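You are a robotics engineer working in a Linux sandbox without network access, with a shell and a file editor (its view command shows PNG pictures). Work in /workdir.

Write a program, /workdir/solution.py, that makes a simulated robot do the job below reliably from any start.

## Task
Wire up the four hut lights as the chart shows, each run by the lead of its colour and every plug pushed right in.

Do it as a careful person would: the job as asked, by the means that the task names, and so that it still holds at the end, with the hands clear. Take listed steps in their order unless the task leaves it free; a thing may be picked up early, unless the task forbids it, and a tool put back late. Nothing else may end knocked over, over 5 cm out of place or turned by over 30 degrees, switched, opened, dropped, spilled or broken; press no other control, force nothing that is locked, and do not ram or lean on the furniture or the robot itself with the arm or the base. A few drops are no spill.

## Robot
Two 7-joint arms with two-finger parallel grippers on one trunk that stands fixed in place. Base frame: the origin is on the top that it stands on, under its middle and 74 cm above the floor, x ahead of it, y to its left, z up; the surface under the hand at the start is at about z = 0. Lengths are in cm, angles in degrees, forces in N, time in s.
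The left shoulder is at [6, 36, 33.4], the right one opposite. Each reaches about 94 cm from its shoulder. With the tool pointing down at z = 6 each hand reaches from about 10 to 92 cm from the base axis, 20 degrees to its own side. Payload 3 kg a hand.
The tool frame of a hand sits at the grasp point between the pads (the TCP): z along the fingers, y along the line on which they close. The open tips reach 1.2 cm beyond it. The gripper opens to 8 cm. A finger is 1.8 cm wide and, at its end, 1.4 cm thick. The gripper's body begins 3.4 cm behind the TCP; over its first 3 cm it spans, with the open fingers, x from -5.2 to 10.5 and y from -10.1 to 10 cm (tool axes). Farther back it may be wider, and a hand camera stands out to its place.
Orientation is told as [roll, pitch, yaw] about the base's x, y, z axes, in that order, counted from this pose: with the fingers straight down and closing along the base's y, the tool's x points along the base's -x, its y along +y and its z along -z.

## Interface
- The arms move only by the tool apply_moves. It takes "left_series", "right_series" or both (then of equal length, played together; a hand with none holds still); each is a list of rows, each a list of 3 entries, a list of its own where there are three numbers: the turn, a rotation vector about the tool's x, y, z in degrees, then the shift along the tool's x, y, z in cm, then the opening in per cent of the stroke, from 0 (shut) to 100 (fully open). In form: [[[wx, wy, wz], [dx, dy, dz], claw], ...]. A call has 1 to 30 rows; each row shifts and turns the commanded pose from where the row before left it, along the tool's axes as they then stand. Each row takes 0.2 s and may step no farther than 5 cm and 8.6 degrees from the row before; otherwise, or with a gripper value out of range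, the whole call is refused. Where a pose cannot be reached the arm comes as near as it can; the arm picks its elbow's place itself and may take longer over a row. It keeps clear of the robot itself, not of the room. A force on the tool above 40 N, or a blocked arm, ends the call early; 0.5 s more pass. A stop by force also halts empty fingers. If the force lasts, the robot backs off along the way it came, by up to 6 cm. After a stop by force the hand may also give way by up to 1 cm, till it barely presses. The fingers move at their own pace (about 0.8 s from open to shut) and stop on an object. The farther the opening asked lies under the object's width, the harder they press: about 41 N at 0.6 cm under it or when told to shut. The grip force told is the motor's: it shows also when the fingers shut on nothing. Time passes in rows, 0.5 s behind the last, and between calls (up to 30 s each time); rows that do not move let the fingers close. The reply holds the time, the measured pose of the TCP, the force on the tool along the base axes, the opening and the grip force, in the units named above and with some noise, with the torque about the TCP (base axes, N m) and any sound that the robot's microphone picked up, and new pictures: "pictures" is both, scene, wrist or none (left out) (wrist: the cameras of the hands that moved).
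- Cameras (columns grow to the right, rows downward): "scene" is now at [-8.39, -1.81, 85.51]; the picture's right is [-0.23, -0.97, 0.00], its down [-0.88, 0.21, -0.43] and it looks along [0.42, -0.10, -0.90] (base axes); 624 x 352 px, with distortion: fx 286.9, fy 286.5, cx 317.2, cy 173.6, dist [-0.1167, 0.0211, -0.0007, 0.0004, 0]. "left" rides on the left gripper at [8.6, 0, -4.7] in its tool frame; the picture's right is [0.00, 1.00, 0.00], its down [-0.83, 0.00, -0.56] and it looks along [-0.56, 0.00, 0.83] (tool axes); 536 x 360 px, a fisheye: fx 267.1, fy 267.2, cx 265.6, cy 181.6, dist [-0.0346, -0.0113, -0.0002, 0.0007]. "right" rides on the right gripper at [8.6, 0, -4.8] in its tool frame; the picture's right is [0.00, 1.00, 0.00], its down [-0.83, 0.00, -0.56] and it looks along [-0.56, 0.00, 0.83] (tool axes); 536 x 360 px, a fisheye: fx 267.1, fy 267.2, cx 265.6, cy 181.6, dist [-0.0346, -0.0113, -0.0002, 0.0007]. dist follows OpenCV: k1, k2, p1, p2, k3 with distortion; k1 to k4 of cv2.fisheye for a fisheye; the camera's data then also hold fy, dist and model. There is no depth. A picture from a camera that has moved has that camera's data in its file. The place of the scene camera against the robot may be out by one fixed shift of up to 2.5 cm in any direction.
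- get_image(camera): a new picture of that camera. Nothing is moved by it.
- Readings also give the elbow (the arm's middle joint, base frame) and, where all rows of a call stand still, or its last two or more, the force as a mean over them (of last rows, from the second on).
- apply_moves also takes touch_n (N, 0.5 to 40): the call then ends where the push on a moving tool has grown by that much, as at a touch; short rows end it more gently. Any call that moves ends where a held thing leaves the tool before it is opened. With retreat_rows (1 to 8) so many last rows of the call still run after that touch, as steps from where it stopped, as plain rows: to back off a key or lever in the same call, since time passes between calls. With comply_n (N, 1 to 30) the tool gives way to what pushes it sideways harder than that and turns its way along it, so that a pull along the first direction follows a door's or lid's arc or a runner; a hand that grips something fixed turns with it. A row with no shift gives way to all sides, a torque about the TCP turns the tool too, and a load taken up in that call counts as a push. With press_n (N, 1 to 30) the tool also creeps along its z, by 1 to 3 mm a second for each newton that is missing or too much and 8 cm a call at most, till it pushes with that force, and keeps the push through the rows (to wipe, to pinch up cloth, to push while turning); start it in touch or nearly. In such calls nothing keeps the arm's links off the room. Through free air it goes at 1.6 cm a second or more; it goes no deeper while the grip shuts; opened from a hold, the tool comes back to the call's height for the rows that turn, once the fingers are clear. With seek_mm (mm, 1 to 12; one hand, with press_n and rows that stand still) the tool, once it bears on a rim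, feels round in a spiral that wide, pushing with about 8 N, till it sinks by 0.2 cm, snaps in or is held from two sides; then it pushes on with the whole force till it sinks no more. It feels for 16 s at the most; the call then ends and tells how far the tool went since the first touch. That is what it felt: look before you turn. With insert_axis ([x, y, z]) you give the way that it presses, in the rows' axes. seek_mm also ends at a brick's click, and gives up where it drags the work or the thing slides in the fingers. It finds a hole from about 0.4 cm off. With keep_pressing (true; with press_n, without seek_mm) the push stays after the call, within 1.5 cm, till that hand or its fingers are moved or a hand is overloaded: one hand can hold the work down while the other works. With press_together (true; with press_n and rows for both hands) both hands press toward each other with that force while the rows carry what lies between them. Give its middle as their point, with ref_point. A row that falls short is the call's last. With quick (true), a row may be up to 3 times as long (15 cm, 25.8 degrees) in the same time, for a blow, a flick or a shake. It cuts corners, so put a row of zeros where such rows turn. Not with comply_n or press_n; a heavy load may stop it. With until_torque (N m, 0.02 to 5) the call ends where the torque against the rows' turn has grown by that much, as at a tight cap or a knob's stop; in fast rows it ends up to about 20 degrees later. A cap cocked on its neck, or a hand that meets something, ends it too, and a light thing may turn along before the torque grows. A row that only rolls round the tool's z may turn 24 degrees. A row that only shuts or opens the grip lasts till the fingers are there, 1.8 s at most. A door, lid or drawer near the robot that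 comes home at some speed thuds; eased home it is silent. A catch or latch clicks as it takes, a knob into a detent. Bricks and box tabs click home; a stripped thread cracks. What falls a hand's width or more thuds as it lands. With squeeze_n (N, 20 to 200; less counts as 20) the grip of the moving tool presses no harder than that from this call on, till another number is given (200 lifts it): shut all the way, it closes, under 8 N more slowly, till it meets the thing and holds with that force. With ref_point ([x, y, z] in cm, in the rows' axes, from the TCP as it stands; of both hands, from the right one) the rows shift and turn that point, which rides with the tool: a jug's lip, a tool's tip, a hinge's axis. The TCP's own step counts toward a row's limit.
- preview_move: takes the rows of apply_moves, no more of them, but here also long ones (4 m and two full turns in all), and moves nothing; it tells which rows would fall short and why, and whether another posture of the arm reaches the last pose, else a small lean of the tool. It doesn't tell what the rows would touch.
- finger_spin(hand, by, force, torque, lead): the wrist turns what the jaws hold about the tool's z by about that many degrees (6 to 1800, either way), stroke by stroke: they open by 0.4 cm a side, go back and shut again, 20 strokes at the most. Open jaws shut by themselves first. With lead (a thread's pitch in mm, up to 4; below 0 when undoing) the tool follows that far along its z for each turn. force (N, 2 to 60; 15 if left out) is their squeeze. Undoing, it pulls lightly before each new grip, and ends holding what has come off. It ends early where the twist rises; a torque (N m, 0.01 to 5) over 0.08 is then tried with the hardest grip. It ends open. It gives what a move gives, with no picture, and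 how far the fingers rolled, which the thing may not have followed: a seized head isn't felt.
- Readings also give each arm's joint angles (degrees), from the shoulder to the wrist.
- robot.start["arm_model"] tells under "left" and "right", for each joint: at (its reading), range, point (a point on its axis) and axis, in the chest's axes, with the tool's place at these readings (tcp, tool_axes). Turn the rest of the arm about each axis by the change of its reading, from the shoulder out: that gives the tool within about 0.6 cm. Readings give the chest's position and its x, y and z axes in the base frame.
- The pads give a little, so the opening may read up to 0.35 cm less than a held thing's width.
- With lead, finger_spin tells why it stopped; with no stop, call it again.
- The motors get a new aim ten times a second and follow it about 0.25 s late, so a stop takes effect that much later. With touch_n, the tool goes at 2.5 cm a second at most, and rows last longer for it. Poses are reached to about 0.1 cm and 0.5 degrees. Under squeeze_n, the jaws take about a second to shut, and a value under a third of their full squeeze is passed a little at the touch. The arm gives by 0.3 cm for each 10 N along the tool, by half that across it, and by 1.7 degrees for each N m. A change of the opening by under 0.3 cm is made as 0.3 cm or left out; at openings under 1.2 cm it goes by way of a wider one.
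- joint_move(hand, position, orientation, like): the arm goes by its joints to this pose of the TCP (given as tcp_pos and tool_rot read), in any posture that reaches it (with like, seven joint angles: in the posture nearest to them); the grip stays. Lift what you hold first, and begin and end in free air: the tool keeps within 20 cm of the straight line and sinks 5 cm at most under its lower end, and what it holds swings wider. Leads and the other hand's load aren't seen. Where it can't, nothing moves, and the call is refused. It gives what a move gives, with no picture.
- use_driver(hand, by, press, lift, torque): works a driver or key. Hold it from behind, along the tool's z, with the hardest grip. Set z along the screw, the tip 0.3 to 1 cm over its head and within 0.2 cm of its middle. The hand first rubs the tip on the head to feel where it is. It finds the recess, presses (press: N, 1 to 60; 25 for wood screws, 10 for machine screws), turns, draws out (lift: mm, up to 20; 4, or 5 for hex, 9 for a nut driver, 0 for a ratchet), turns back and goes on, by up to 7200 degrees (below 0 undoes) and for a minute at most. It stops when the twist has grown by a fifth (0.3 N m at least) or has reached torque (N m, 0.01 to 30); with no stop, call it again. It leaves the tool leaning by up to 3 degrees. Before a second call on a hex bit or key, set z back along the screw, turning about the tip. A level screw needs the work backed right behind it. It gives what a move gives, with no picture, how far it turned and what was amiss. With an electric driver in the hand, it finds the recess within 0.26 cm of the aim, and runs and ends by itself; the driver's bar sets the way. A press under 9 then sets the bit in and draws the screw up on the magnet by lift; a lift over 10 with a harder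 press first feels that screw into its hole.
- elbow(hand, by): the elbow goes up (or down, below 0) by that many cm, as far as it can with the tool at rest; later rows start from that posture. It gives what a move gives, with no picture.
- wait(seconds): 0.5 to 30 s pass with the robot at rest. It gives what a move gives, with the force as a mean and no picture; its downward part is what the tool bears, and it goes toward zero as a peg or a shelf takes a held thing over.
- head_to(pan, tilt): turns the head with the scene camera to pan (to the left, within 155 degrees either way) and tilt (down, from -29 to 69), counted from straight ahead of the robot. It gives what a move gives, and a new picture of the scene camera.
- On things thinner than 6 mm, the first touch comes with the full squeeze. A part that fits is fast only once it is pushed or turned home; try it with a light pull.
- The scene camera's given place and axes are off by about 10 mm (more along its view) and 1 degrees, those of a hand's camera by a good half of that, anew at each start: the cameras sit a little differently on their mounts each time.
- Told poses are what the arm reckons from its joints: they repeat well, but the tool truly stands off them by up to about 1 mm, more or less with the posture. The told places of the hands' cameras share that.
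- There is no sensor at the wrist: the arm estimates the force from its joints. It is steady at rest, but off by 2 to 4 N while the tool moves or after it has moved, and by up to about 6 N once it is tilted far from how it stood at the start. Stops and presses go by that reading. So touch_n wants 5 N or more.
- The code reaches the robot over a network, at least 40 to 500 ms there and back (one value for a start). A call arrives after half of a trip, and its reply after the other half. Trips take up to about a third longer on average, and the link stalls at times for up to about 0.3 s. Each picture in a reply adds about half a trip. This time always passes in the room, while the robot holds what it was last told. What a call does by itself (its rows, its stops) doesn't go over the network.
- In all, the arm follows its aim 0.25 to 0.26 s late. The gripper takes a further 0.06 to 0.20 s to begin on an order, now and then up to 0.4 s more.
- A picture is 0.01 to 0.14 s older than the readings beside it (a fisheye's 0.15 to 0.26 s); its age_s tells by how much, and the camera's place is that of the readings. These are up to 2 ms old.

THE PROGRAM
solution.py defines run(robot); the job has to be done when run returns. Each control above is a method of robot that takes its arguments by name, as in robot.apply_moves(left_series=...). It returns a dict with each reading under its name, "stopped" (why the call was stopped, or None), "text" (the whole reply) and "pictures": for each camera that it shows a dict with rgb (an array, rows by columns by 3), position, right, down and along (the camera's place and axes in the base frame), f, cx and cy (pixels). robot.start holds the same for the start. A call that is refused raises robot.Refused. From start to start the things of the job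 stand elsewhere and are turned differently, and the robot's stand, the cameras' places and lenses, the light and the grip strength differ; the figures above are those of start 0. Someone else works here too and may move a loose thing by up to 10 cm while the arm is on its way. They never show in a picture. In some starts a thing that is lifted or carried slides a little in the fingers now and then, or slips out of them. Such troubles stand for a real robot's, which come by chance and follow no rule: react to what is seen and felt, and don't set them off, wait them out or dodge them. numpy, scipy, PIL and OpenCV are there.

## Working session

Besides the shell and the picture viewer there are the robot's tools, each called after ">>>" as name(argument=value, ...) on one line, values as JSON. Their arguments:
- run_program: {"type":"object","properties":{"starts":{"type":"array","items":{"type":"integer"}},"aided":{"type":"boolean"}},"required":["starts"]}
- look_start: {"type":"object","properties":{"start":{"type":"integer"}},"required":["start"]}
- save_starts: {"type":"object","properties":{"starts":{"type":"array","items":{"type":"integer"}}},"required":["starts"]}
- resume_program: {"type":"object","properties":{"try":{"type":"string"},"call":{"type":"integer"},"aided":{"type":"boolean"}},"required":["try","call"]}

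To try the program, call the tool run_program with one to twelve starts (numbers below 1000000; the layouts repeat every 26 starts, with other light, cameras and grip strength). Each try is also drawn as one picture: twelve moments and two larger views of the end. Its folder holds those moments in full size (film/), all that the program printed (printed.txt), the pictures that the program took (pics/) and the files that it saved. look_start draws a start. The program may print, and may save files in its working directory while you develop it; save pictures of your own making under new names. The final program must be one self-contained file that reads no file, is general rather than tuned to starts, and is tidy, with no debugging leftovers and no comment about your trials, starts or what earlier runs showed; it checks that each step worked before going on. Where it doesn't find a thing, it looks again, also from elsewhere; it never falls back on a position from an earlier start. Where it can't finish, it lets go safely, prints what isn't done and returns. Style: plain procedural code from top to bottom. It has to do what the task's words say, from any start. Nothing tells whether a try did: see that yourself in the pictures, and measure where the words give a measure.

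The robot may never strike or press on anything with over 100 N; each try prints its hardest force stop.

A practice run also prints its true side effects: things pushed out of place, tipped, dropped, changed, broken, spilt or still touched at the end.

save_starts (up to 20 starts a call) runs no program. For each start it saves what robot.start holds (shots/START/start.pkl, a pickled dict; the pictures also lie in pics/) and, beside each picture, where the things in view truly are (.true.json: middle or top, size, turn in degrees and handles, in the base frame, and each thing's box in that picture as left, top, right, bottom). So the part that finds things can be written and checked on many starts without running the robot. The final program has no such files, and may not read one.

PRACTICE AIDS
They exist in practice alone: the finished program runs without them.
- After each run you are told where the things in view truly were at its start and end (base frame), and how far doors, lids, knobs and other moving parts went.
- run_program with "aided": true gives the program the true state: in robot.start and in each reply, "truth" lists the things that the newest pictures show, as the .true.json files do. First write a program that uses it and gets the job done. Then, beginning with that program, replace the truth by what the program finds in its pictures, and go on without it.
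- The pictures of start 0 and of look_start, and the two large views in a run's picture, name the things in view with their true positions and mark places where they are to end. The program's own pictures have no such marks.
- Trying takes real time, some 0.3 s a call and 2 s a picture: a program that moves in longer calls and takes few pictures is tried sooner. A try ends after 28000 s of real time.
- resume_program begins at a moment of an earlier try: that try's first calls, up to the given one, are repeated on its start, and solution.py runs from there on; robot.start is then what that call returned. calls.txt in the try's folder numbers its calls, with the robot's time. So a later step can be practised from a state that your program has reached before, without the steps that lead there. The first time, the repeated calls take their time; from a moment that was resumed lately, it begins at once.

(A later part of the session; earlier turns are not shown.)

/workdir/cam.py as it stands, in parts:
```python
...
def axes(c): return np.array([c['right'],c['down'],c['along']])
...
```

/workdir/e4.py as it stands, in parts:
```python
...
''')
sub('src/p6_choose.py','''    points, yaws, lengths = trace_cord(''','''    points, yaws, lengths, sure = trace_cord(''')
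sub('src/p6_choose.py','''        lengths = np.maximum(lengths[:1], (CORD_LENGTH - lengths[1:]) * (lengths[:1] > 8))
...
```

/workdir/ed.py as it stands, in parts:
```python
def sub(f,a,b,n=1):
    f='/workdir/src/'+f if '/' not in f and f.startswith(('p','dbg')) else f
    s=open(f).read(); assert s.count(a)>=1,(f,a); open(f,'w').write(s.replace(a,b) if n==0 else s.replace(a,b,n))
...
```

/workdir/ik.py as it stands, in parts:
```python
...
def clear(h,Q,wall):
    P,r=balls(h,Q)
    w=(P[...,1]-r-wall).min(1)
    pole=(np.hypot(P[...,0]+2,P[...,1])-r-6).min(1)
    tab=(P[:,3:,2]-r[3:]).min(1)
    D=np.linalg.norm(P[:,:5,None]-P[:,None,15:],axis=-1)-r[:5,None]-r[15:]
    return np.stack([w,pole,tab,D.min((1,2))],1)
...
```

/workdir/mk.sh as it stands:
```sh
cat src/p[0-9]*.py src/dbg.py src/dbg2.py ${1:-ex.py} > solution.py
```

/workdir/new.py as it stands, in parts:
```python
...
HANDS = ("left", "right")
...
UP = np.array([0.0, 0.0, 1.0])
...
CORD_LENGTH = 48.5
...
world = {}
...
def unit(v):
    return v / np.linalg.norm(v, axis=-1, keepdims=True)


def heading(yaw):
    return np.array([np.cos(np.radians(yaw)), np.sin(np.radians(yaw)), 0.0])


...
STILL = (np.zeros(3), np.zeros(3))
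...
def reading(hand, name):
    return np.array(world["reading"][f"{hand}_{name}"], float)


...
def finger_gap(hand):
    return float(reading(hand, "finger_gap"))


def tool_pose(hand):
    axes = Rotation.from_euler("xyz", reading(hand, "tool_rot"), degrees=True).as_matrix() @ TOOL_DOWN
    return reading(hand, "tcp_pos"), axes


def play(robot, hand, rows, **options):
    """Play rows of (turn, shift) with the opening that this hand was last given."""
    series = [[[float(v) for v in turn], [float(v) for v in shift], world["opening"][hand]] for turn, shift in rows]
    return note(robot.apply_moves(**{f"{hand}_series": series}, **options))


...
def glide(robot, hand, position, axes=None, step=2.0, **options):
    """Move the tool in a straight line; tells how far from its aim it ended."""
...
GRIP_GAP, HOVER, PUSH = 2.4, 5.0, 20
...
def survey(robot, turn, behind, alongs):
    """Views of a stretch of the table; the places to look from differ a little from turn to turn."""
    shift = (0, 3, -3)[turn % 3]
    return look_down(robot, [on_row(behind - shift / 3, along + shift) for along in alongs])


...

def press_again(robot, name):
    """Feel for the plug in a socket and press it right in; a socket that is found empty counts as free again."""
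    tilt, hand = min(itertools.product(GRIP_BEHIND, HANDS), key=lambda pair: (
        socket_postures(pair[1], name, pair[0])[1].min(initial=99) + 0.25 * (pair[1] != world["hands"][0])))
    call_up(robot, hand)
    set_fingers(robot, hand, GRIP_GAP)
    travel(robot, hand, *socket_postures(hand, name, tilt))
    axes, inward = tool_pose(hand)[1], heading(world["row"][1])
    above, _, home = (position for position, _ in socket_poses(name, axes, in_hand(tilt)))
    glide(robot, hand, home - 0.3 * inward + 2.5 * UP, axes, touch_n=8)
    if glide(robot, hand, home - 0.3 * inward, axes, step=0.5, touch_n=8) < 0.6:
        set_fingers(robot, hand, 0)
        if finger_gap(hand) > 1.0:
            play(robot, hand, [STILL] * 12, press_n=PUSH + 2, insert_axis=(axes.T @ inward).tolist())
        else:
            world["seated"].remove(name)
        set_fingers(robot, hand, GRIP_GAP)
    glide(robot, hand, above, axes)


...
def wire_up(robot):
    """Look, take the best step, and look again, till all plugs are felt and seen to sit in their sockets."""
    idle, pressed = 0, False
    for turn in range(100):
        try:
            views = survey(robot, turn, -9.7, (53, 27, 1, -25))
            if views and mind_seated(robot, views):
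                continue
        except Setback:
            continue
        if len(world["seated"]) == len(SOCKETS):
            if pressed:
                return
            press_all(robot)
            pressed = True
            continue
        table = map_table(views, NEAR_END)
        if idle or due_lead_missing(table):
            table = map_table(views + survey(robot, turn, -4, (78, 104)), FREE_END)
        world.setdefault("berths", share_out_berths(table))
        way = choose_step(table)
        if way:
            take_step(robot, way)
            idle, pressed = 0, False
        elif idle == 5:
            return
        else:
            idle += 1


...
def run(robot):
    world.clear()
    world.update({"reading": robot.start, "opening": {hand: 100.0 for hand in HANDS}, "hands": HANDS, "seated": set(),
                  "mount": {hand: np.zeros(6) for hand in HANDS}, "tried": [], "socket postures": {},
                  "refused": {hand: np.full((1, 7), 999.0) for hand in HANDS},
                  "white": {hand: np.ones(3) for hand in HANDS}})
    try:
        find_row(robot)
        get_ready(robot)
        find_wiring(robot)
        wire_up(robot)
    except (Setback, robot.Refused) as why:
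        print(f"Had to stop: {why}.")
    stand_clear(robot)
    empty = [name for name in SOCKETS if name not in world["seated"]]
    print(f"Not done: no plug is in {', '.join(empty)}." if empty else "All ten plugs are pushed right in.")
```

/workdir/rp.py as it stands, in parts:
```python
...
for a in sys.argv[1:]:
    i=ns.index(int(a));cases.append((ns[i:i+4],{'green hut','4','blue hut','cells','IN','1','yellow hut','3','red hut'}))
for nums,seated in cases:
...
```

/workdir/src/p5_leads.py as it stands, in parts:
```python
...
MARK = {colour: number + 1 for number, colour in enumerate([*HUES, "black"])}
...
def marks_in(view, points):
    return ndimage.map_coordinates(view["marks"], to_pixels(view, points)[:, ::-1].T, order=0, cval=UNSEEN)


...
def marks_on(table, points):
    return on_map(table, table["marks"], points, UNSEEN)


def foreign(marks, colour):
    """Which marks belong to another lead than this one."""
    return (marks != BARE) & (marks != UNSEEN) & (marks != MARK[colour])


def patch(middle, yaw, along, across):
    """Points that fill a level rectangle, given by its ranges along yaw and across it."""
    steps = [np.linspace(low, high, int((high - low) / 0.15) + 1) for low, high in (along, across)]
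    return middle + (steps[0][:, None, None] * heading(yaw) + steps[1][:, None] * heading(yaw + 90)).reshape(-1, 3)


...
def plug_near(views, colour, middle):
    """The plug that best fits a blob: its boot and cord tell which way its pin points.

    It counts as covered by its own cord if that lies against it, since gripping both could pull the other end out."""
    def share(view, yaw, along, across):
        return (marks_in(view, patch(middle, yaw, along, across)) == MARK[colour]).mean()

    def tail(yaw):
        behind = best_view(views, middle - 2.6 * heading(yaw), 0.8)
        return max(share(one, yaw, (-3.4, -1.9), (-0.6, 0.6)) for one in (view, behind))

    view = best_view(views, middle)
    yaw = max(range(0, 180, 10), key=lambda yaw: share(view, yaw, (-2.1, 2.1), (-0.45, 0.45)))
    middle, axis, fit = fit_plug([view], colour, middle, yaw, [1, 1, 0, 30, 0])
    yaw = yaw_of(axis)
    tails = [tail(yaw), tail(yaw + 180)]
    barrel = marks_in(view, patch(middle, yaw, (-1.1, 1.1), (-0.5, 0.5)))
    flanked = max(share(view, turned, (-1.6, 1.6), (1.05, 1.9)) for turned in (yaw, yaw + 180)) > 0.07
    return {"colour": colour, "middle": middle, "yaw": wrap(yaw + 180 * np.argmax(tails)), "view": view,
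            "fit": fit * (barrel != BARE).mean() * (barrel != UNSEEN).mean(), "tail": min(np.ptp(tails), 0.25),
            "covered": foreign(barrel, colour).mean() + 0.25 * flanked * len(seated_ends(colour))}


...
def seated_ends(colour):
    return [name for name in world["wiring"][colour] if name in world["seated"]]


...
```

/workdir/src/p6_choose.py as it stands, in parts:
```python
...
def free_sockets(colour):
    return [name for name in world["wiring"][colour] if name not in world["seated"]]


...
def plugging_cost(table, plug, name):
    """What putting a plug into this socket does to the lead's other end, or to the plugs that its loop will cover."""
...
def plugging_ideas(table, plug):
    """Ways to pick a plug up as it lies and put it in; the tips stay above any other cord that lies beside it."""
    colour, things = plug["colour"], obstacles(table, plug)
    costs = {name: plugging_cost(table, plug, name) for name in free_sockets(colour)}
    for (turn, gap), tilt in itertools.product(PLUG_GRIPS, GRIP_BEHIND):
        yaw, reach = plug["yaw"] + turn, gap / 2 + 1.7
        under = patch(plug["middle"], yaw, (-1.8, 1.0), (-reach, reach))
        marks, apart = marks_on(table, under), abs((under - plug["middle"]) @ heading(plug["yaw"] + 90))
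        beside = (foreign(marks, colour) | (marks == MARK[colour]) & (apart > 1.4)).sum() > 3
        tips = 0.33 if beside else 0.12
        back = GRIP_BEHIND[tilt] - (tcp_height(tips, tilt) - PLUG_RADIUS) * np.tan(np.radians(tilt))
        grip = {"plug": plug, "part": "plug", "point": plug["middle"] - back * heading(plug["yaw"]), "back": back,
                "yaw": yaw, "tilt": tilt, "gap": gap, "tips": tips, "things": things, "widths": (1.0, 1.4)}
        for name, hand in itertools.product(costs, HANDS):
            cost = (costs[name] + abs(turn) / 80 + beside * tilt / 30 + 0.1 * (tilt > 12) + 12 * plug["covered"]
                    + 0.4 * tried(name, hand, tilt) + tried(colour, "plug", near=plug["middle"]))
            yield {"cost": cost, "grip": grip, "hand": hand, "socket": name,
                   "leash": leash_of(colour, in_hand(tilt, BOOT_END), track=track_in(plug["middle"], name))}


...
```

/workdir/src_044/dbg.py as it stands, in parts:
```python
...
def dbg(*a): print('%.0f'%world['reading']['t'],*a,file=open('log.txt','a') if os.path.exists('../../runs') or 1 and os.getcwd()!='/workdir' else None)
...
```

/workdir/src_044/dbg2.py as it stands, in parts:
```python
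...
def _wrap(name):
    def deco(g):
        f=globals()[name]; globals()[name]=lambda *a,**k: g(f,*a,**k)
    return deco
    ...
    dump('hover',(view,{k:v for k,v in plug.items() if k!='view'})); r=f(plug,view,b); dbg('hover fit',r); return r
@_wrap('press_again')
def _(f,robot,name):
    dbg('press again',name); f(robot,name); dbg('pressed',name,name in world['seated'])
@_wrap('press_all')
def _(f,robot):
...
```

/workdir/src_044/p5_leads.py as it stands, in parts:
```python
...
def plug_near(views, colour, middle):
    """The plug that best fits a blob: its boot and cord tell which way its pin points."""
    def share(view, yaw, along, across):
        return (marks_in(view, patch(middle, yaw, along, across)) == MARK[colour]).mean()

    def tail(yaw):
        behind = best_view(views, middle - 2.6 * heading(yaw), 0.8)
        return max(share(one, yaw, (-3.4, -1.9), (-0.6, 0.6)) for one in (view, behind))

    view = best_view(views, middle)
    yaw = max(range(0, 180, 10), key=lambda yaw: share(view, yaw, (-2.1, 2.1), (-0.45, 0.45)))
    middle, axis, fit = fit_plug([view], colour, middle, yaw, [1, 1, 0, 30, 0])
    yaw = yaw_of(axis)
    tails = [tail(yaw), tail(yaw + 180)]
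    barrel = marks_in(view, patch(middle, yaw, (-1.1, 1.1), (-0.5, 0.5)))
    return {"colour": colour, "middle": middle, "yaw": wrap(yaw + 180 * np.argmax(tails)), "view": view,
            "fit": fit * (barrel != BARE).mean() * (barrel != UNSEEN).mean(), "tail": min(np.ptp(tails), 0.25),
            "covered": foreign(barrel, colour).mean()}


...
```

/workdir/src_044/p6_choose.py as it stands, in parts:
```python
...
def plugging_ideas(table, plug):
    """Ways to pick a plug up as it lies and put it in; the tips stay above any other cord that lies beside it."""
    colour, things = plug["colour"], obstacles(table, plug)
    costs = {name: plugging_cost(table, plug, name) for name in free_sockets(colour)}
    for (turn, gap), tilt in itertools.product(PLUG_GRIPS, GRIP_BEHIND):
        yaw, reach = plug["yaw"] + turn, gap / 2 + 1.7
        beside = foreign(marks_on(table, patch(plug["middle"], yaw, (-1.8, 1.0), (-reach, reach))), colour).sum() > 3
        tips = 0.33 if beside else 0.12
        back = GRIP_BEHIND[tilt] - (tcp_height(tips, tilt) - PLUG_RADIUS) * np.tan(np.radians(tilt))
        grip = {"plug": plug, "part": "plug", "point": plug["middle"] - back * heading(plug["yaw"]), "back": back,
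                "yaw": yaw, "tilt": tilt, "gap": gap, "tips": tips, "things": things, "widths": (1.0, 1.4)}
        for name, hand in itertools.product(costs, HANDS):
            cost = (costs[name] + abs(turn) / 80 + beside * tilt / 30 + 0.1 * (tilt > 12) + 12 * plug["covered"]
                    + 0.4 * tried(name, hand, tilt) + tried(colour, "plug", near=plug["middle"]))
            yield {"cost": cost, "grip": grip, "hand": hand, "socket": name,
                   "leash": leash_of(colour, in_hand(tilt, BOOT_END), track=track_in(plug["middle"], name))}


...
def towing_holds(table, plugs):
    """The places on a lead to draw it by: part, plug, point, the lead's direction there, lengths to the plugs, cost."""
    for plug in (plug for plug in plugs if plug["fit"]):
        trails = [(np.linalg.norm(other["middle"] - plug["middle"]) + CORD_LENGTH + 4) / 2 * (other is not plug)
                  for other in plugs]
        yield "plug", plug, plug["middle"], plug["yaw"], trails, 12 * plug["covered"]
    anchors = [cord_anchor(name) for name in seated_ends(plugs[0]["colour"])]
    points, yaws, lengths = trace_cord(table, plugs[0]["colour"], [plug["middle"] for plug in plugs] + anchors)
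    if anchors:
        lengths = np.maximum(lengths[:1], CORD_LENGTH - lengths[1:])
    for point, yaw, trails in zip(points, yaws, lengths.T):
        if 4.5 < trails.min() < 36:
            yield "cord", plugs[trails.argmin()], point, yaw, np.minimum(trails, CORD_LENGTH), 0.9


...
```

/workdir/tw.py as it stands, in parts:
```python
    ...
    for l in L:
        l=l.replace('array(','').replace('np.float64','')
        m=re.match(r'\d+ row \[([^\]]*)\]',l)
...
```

View /workdir/v/a.png

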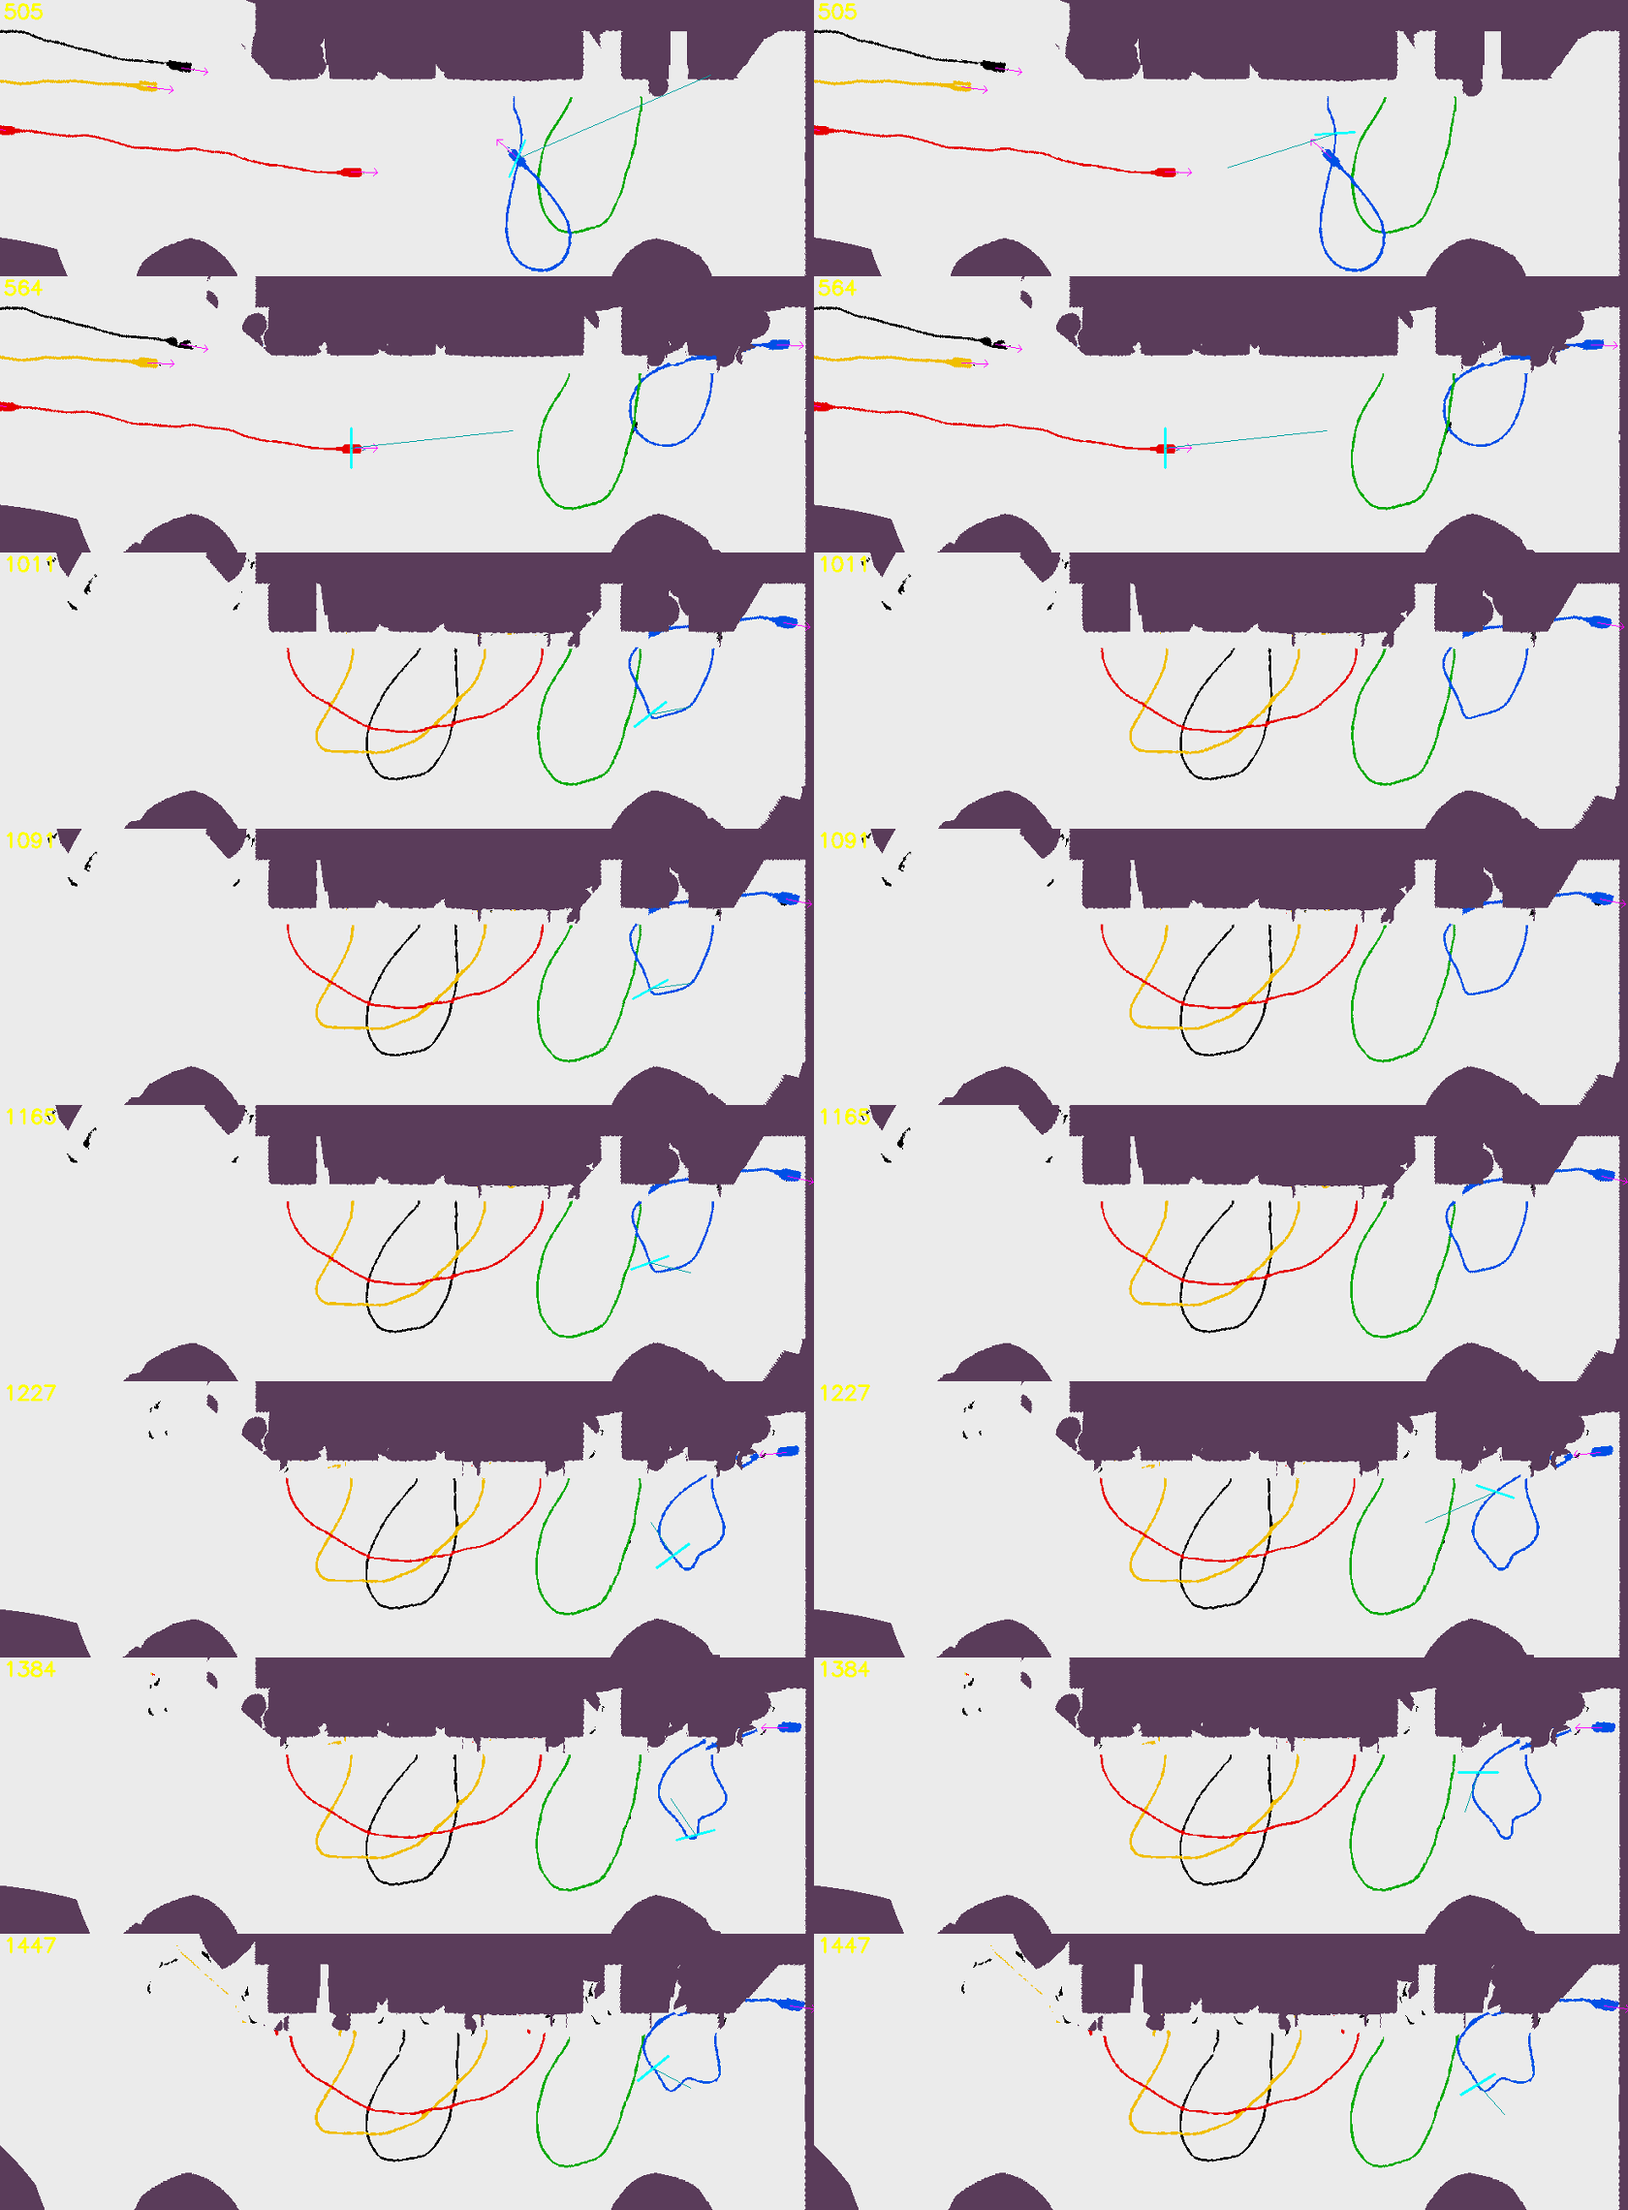

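```bash
cd /workdir && cat src/p2_move.py && sed -n '/^def trace_cord/,$p' src/p5_leads.py && cat ex.py
```

```text
# ---------------------------------------------------------------- moving

STILL = (np.zeros(3), np.zeros(3))


def note(reply):
    """Keep the readings of a reply."""
    if "left_tcp_pos" in reply:
        world["reading"] = reply
    return reply


def reading(hand, name):
    return np.array(world["reading"][f"{hand}_{name}"], float)


def joints(hand):
    return reading(hand, "joint angles")


def finger_gap(hand):
    return float(reading(hand, "finger_gap"))


def tool_pose(hand):
    axes = Rotation.from_euler("xyz", reading(hand, "tool_rot"), degrees=True).as_matrix() @ TOOL_DOWN
    return reading(hand, "tcp_pos"), axes


def play(robot, hand, rows, **options):
    """Play rows of (turn, shift) with the opening that this hand was last given."""
    series = [[[float(v) for v in turn], [float(v) for v in shift], world["opening"][hand]] for turn, shift in rows]
    return note(robot.apply_moves(**{f"{hand}_series": series}, **options))


def set_fingers(robot, hand, gap):
    """Open or shut the fingers to this gap."""
    opening = min(gap / 0.08, 100.0)
    if world["opening"][hand] != opening:
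        world["opening"][hand] = opening
        play(robot, hand, [STILL])


def glide(robot, hand, position, axes=None, step=2.0, **options):
    """Move the tool in a straight line; tells how far from its aim it ended."""
    start, now = tool_pose(hand)
    turn = Rotation.from_matrix(now.T @ (now if axes is None else axes)).as_rotvec(degrees=True)
    count = int(min(30, max(np.linalg.norm(position - start) / step, np.linalg.norm(turn) / 6) + 1))
    rows = []
    for _ in range(count):
        rows.append((turn / count, now.T @ (position - start) / count))
        now = now @ Rotation.from_rotvec(turn / count, degrees=True).as_matrix()
    play(robot, hand, rows, **options)
    return np.linalg.norm(tool_pose(hand)[0] - position)


def is_at(hand, posture):
    """Whether the elbow and the tool stand as in this posture."""
    return abs(np.diff(link_frames(hand, [posture, joints(hand)])[1], axis=0)).max() < 4


def follow(robot, hand, route):
    """Take the arm along a route of postures, in shorter moves where one is refused; ends where it can't go on."""
    route = list(route)
    while route:
        axes, origins = link_frames(hand, route[0])
        angles = Rotation.from_matrix(axes[0, 6] @ TOOL_DOWN).as_euler("xyz", degrees=True)
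        try:
            reply = note(robot.joint_move(hand=hand, position=origins[0, 6].tolist(), orientation=angles.tolist(),
                                          like=route[0].tolist()))
        except robot.Refused:
            if np.linalg.norm(route[0] - joints(hand)) > 30:
                route.insert(0, (route[0] + joints(hand)) / 2)
                continue
            world["refused"][hand] = np.vstack([world["refused"][hand], route[0]])
            world["socket postures"].clear()
            return
        if reply["stopped"]:
            raise Setback(f"the {hand} arm was stopped on its way")
        if abs(joints(hand) - route.pop(0)).max() > 15:
            return


def travel(robot, hand, goals, costs, leash=None, spare=None):
    """Take the arm through free air to one of the goal postures; by the spare route, if it finds no other."""
    for _ in range(5):
        if leash:
            path = plan_carry(hand, (joints(hand)[None], np.zeros(1)), (goals, costs), leash)
            route = None if path is None else carrying_route(hand, path)
        else:
            route = plan_travel(hand, joints(hand), goals, costs, finger_gap(hand), joints(OTHER[hand]))
        route, spare = route or spare, None
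        if not route:
            break
        follow(robot, hand, route)
        if is_at(hand, route[-1]) and np.linalg.norm(tool_pose(hand)[0] - link_frames(hand, route[-1])[1][0, 6]) < 0.8:
            return
        costs = costs + 0.5 * (abs(goals - route[-1]).max(1) < 25)
    raise Setback(f"the {hand} arm found no way")


def park(robot, hand):
    """Fold an arm up, out of the way."""
    if not is_at(hand, PARK[hand]):
        travel(robot, hand, PARK[hand][None], np.zeros(1))


def call_up(robot, hand):
    """Make this the working hand; the other one gets out of its way."""
    park(robot, OTHER[hand])
    world["hands"] = hand, OTHER[hand]
def trace_cord(table, colour, ends):
    """Points on a lead's cord, its direction at each, the lengths from each end to them, and which of these are sure.

    An end is a plug's boot and direction. The cord is followed straight on where it crosses itself, and a length is
    sure if the way to the point has no gap or kink."""
    pixels = table["grid"][table["marks"] == MARK[colour]] * [1, 1, 0]
    points, yaws = [place * [1, 1, 0] for place, _ in ends], [yaw for _, yaw in ends]
    for i in np.unique(np.round(pixels / 1.2), axis=0, return_index=True)[1]:
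        near = pixels[np.linalg.norm(pixels - pixels[i], axis=1) < 1.0]
        if len(near) > 20:
            spread, axes = np.linalg.eigh(np.cov(near[:, :2].T))
            if spread[1] > 6 * spread[0]:
                points.append(near.mean(0))
                yaws.append(yaw_of(axes[:, 1]))
    points, yaws = np.array(points), np.array(yaws)
    steps = points[:, None] - points
    hops = np.linalg.norm(steps, axis=-1) + 1e-3
    gaps = 0.1 * np.maximum(hops - 2.5, 0) ** 2
    askew = abs(wrap(np.degrees(np.arctan2(steps[..., 1], steps[..., 0])) - yaws[:, None]))
    askew[len(ends):] = np.minimum(askew, 180 - askew)[len(ends):]
    kinks = np.clip(askew + askew.T - 40, 0, 60)
    costs, previous = dijkstra(hops + 2 * gaps + kinks, indices=range(len(ends)), return_predecessors=True)
    lengths, between = np.zeros_like(costs), dijkstra(hops + gaps)
    for cost, before, length in zip(costs, previous, lengths):
        for i in np.argsort(cost)[1:]:
            length[i] = length[before[i]] + between[before[i], i]
    return points[len(ends):], yaws[len(ends):], lengths[:, len(ends):], (costs < lengths + 3)[:, len(ends):]
```

```bash
cd /workdir && cp src_044/p5_leads.py src_044/p6_choose.py src/ && cat > e5.py <<'E'
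from ed import sub
sub('src/p5_leads.py','''    """The plug that best fits a blob: its boot and cord tell which way its pin points."""
''','''    """The plug that best fits a blob: its boot and cord tell which way its pin points.

    It counts as covered also where its own cord lies against it, since gripping both would tug at a seated end."""
''')
sub('src/p5_leads.py','''    barrel = marks_in(view, patch(middle, yaw, (-1.1, 1.1), (-0.5, 0.5)))
''','''    barrel = marks_in(view, patch(middle, yaw, (-1.1, 1.1), (-0.5, 0.5)))
    flanked = max(share(view, turned, (-1.6, 1.6), (1.05, 1.9)) for turned in (yaw, yaw + 180)) > 0.07
''')
sub('src/p5_leads.py','''            "covered": foreign(barrel, colour).mean()}''','''            "covered": foreign(barrel, colour).mean() + 0.25 * flanked * len(seated_ends(colour))}''')
sub('src/p6_choose.py','''        beside = foreign(marks_on(table, patch(plug["middle"], yaw, (-1.8, 1.0), (-reach, reach))), colour).sum() > 3
''','''        under = patch(plug["middle"], yaw, (-1.8, 1.0), (-reach, reach))
        marks, apart = marks_on(table, under), abs((under - plug["middle"]) @ heading(plug["yaw"] + 90))
        beside = (foreign(marks, colour) | ((marks == MARK[colour]) & (apart > 1.4))).sum() > 3
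''')
sub('src/p6_choose.py','''the tips stay above any other cord that lies beside it.''','''the tips stay above any cord that lies beside it.''')
sub('src/p6_choose.py','''        lengths = np.maximum(lengths[:1], CORD_LENGTH - lengths[1:])
''','''        tail = (lengths[0] < 10) & (unit(plugs[0]["middle"] - points) @ heading(plugs[0]["yaw"]) > 0.93)
        lengths = np.maximum(lengths[:1], (CORD_LENGTH - lengths[1:]) * ~tail)
''')
sub('src/p6_choose.py','''    costs = {name: plugging_cost(table, plug, name) for name in free_sockets(colour)}
''','''    costs = {name: plugging_cost(table, plug, name) for name in free_sockets(colour)}
''')
E
PYTHONPATH=. python e5.py && cat src/p[0-9]*.py > new.py && sed -i "s/^cases=\[.*/cases=[((505,508,511,515),{'green hut','4','2'}),((564,567,570,575),{'green hut','4'})]/; s/{'green hut','4','blue hut','cells'/{'green hut','4','cells'/" rp.py && python rp.py 1011 1384 1447 | sed 's/np.float64//g; s/array//g'
```

```text
final_044 (505, 508, 511, 515) [('blue', ([ 27., -14.]), 47, (0.0))]
TURN 505 blue [ 27.1 -14.1] 47 right blue hut turn 20 tilt 30 tips 0.12 cost 1.87 cpu 0.9
new (505, 508, 511, 515) [('blue', ([ 27., -14.]), 47, (0.25))]
TURN 505 blue [ 27.1 -14.1] 47 left tow plug [ 27.1 -14.1] to [27.6 -7.6] turn -180 tilt 8 tips 0.33 cost 2.68 cpu 0.4
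final_044 (564, 567, 570, 575) [('blue', ([ 41., -54.]), -90, (0.0)), ('blue', ([ 39., -44.]), 10, (0.0))]
TURN 564 blue [ 38.6 -43.6] 10 left tow cord [ 25.9 -34.3] to [19.6  4.4] turn -157 tilt 8 tips -0.05 cost -8.12 cpu 6.7
new (564, 567, 570, 575) [('blue', ([ 41., -54.]), -90, (0.0)), ('blue', ([ 39., -44.]), 10, (0.0))]
TURN 564 blue [ 38.6 -43.6] 10 left tow cord [ 25.9 -34.3] to [19.6  4.4] turn -157 tilt 8 tips -0.05 cost -8.12 cpu 7.1
final_044 [1011, 1014, 1017, 1020] [('blue', ([ 40., -55.]), -99, (0.0))]
TURN 1011 blue [ 30.6 -32.5] 0 left tow cord [ 27.3 -39.6] to [21.6 -4.6] turn -61 tilt 8 tips -0.05 cost -5.93 cpu 5.1
new [1011, 1014, 1017, 1020] [('blue', ([ 40., -55.]), -99, (0.0))]
TURN 1011 blue [ 30.6 -32.5] 0 left tow cord [ 27.3 -39.6] to [21.6 -4.6] turn -61 tilt 8 tips -0.05 cost -5.93 cpu 4.9
final_044 [1384, 1387, 1390, 1393] [('blue', ([ 40., -55.]), 89, (0.0)), ('blue', ([ 38., -43.]), 30, (0.0))]
TURN 1384 blue [ 38.5 -43.3] 30 left tow cord [ 27.  -37.8] to [19.6  1.4] turn 163 tilt 8 tips -0.05 cost -8.16 cpu 5.7
new [1384, 1387, 1390, 1393] [('blue', ([ 40., -55.]), 89, (0.0)), ('blue', ([ 38., -43.]), 30, (0.0))]
TURN 1384 blue [ 38.5 -43.3] 30 left tow cord [ 27.  -37.8] to [19.6  1.4] turn 163 tilt 8 tips -0.05 cost -8.16 cpu 6.1
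final_044 [1447, 1450, 1453, 1456] [('blue', ([ 40., -56.]), -98, (0.0))]
TURN 1447 blue [ 31.2 -34.4] 0 left tow cord [ 28.2 -38.9] to [19.6 -1.6] turn -45 tilt 8 tips -0.05 cost -5.82 cpu 5.1
new [1447, 1450, 1453, 1456] [('blue', ([ 40., -56.]), -98, (0.0))]
TURN 1447 blue [ 31.2 -34.4] 0 left tow cord [ 28.2 -38.9] to [19.6 -1.6] turn -45 tilt 8 tips -0.05 cost -5.82 cpu 5.1
```

View /workdir/v/a.png

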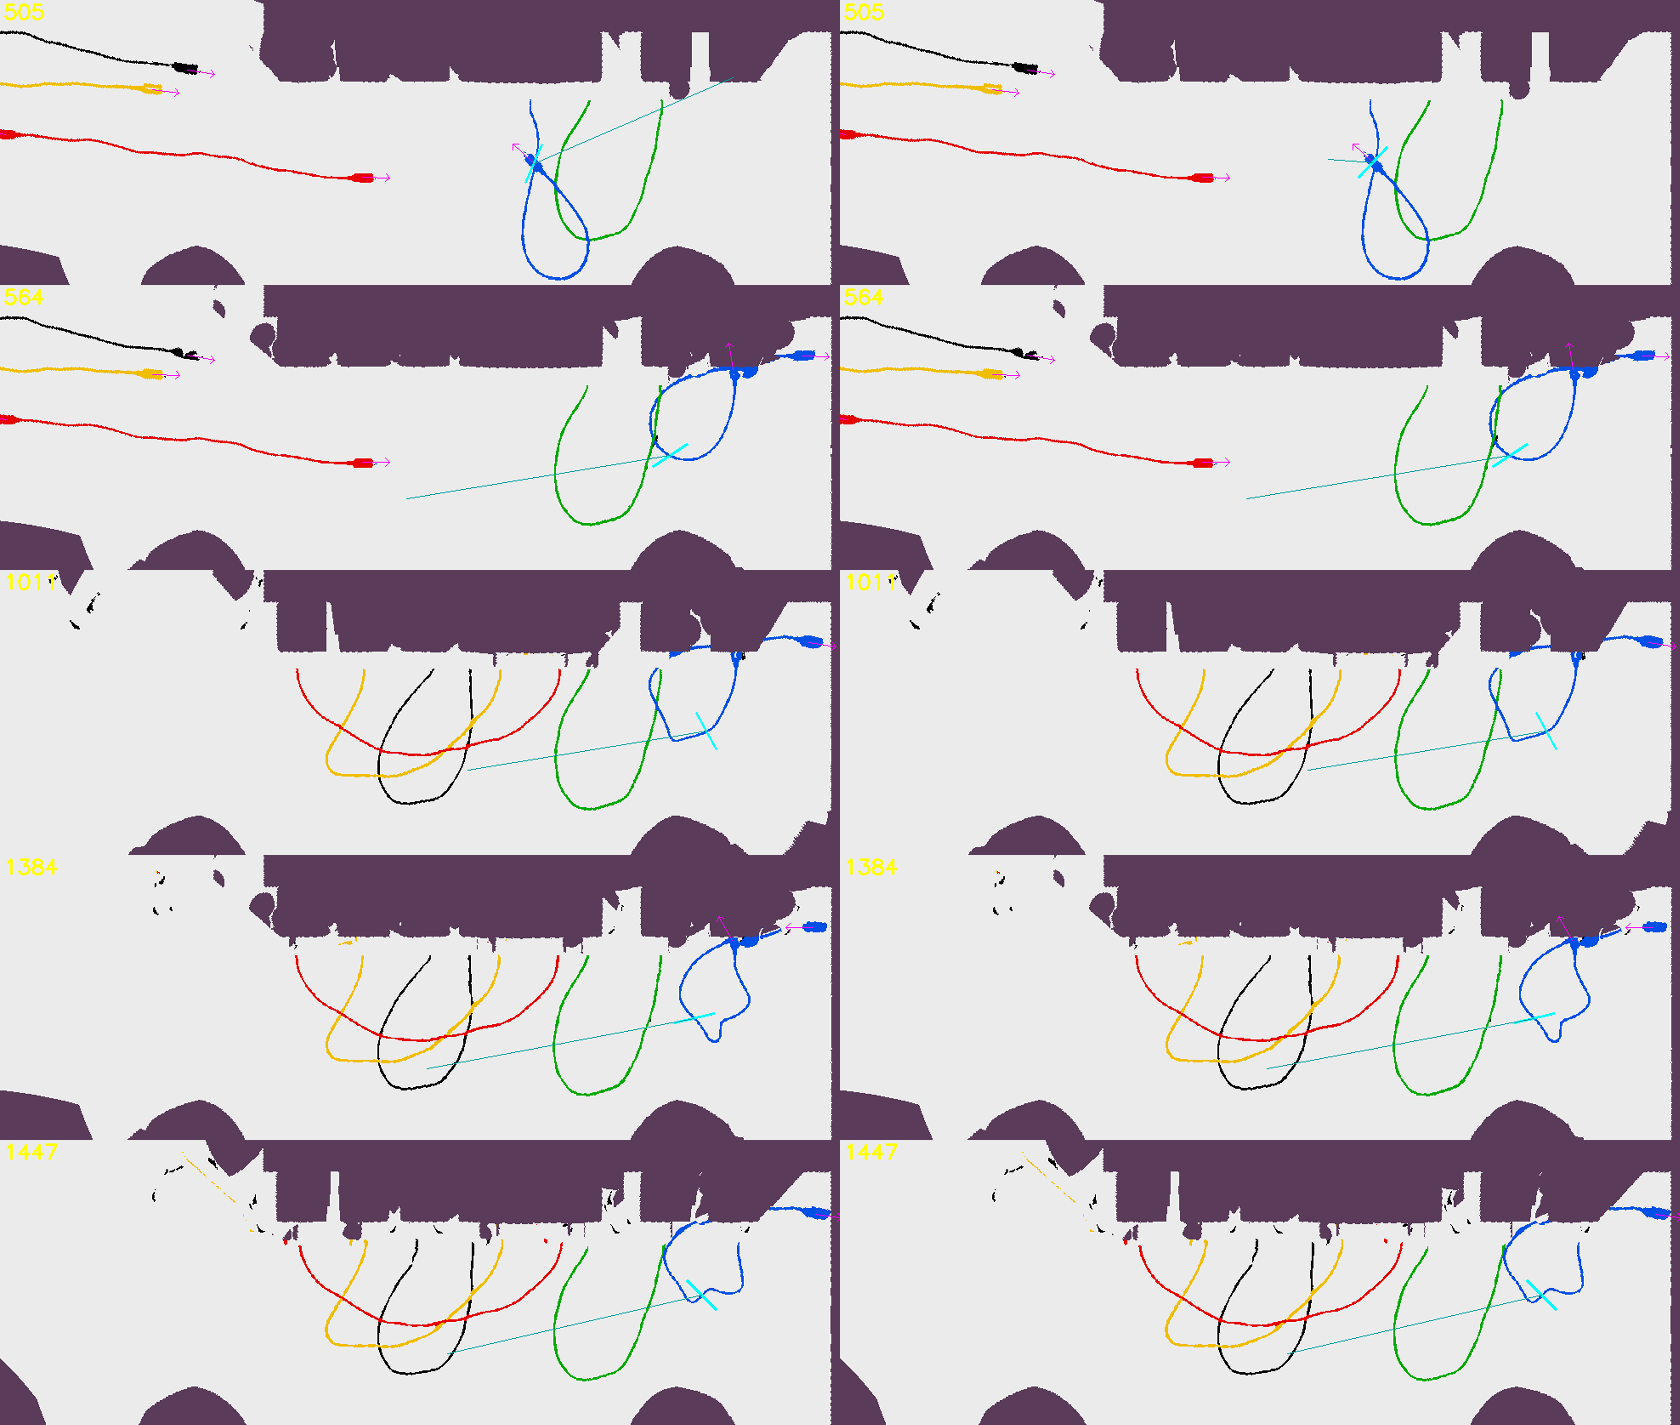

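```bash
cd /workdir && cat > e6.py <<'E'
from ed import sub
sub('src/p5_leads.py','0.25 * flanked','0.35 * flanked')
sub('src/p7_act.py','''def press_again(robot, name):
    """Feel for the plug in a socket and press it right in; a socket that is found empty counts as free again."""
''','''def press_in(robot, hand, inward):
    """Press the held plug right in; tells that it is still in its socket."""
    play(robot, hand, [STILL] * 12, press_n=PUSH + 2, insert_axis=(tool_pose(hand)[1].T @ inward).tolist())
    return True


def draw_out(robot, hand, inward):
    """Draw the held plug straight out and lower it to the table; tells whether it is still in its socket."""
    if glide(robot, hand, tool_pose(hand)[0] - 4 * inward, step=0.4) > 2 or finger_gap(hand) < 1.0:
        return True
    glide(robot, hand, tool_pose(hand)[0] - 1.4 * UP, touch_n=7)
    return False


def work_seated(robot, name, work):
    """Feel for the plug in a socket and press it in or draw it out; a socket that ends empty counts as free again."""
''')
sub('src/p7_act.py','''        if finger_gap(hand) > 1.0:
            play(robot, hand, [STILL] * 12, press_n=PUSH + 2, insert_axis=(axes.T @ inward).tolist())
        else:
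            world["seated"].remove(name)
''','''        if finger_gap(hand) < 1.0 or not work(robot, hand, inward):
            world["seated"].remove(name)
''')
sub('src/p7_act.py','''                press_again(robot, name)
                return True
    return False
''','''                work_seated(robot, name, press_in)
                return True
    return False


def mind_stalled(robot, waited):
    """Unplug a lead whose second end has long been out of reach, so that the whole lead can be drawn clear."""
    for colour in world["wiring"]:
        world["stalled"][colour] = (world["stalled"][colour] + waited) * (len(seated_ends(colour)) == 1)
        if world["stalled"][colour] > 12:
            world["stalled"][colour] = 0
            work_seated(robot, seated_ends(colour)[0], draw_out)
''')
sub('src/p7_act.py','''                press_again(robot, name)
                break
''','''                work_seated(robot, name, press_in)
                break
''')
sub('src/p7_act.py','''        try:
            views = survey(robot, turn, -9.7''','''        try:
            mind_stalled(robot, 4 if idle else 1)
            views = survey(robot, turn, -9.7''')
sub('src/p7_act.py','''                  "refused": {hand: np.full((1, 7), 999.0) for hand in HANDS},
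''','''                  "refused": {hand: np.full((1, 7), 999.0) for hand in HANDS}, "stalled": dict.fromkeys(MARK, 0),
''')
sub('src/dbg2.py','''@_wrap('press_again')
def _(f,robot,name):
    dbg('press again',name); f(robot,name); dbg('pressed',name,name in world['seated'])
''','''@_wrap('work_seated')
def _(f,robot,name,work):
    dbg('press again' if work is press_in else 'DRAW OUT',name); f(robot,name,work); dbg('pressed',name,name in world['seated'])
@_wrap('draw_out')
def _(f,robot,hand,inward):
    dbg('before draw',hand,tool_pose(hand)[0],finger_gap(hand)); r=f(robot,hand,inward); dbg('after draw',tool_pose(hand)[0],finger_gap(hand),reading(hand,'contact_force'),r); return r
''')
E
PYTHONPATH=. python e6.py && cat > ex_out.py <<'E'
FORCED=set()
@_wrap('mind_stalled')
def _(f,robot,waited):
    for c in world['wiring']:
        if len(seated_ends(c))==1 and c not in FORCED: FORCED.add(c); world['stalled'][c]=99
    f(robot,waited)
E
cat src/p[0-9]*.py > new.py; python lint.py new.py | grep -v shadows; awk 'length>120' new.py; python rp.py | sed 's/np.float64//g; s/array//g' | sed -n 3,4p; sh mk.sh ex_out.py; python -c "import solution"
```

```text
unused top {'run'}
no doc: ['unit', 'heading', 'yaw_of', 'wrap', 'tool_places', 'reading', 'joints', 'finger_gap', 'tool_pose', 'to_pixels', 'to_rays', 'level_grid', 'at_socket', 'marks_in', 'on_map', 'marks_on', 'plug_block', 'seated_ends', 'free_sockets', 'plugs_of', 'seated_block', 'run']
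new (505, 508, 511, 515) [('blue', ([ 27., -14.]), 47, (0.35))]
TURN 505 blue [ 27.1 -14.1] 47 left tow cord [ 21. -13.] to [27.6 -7.6] turn 124 tilt 8 tips -0.05 cost 3.61 cpu 1.1
```

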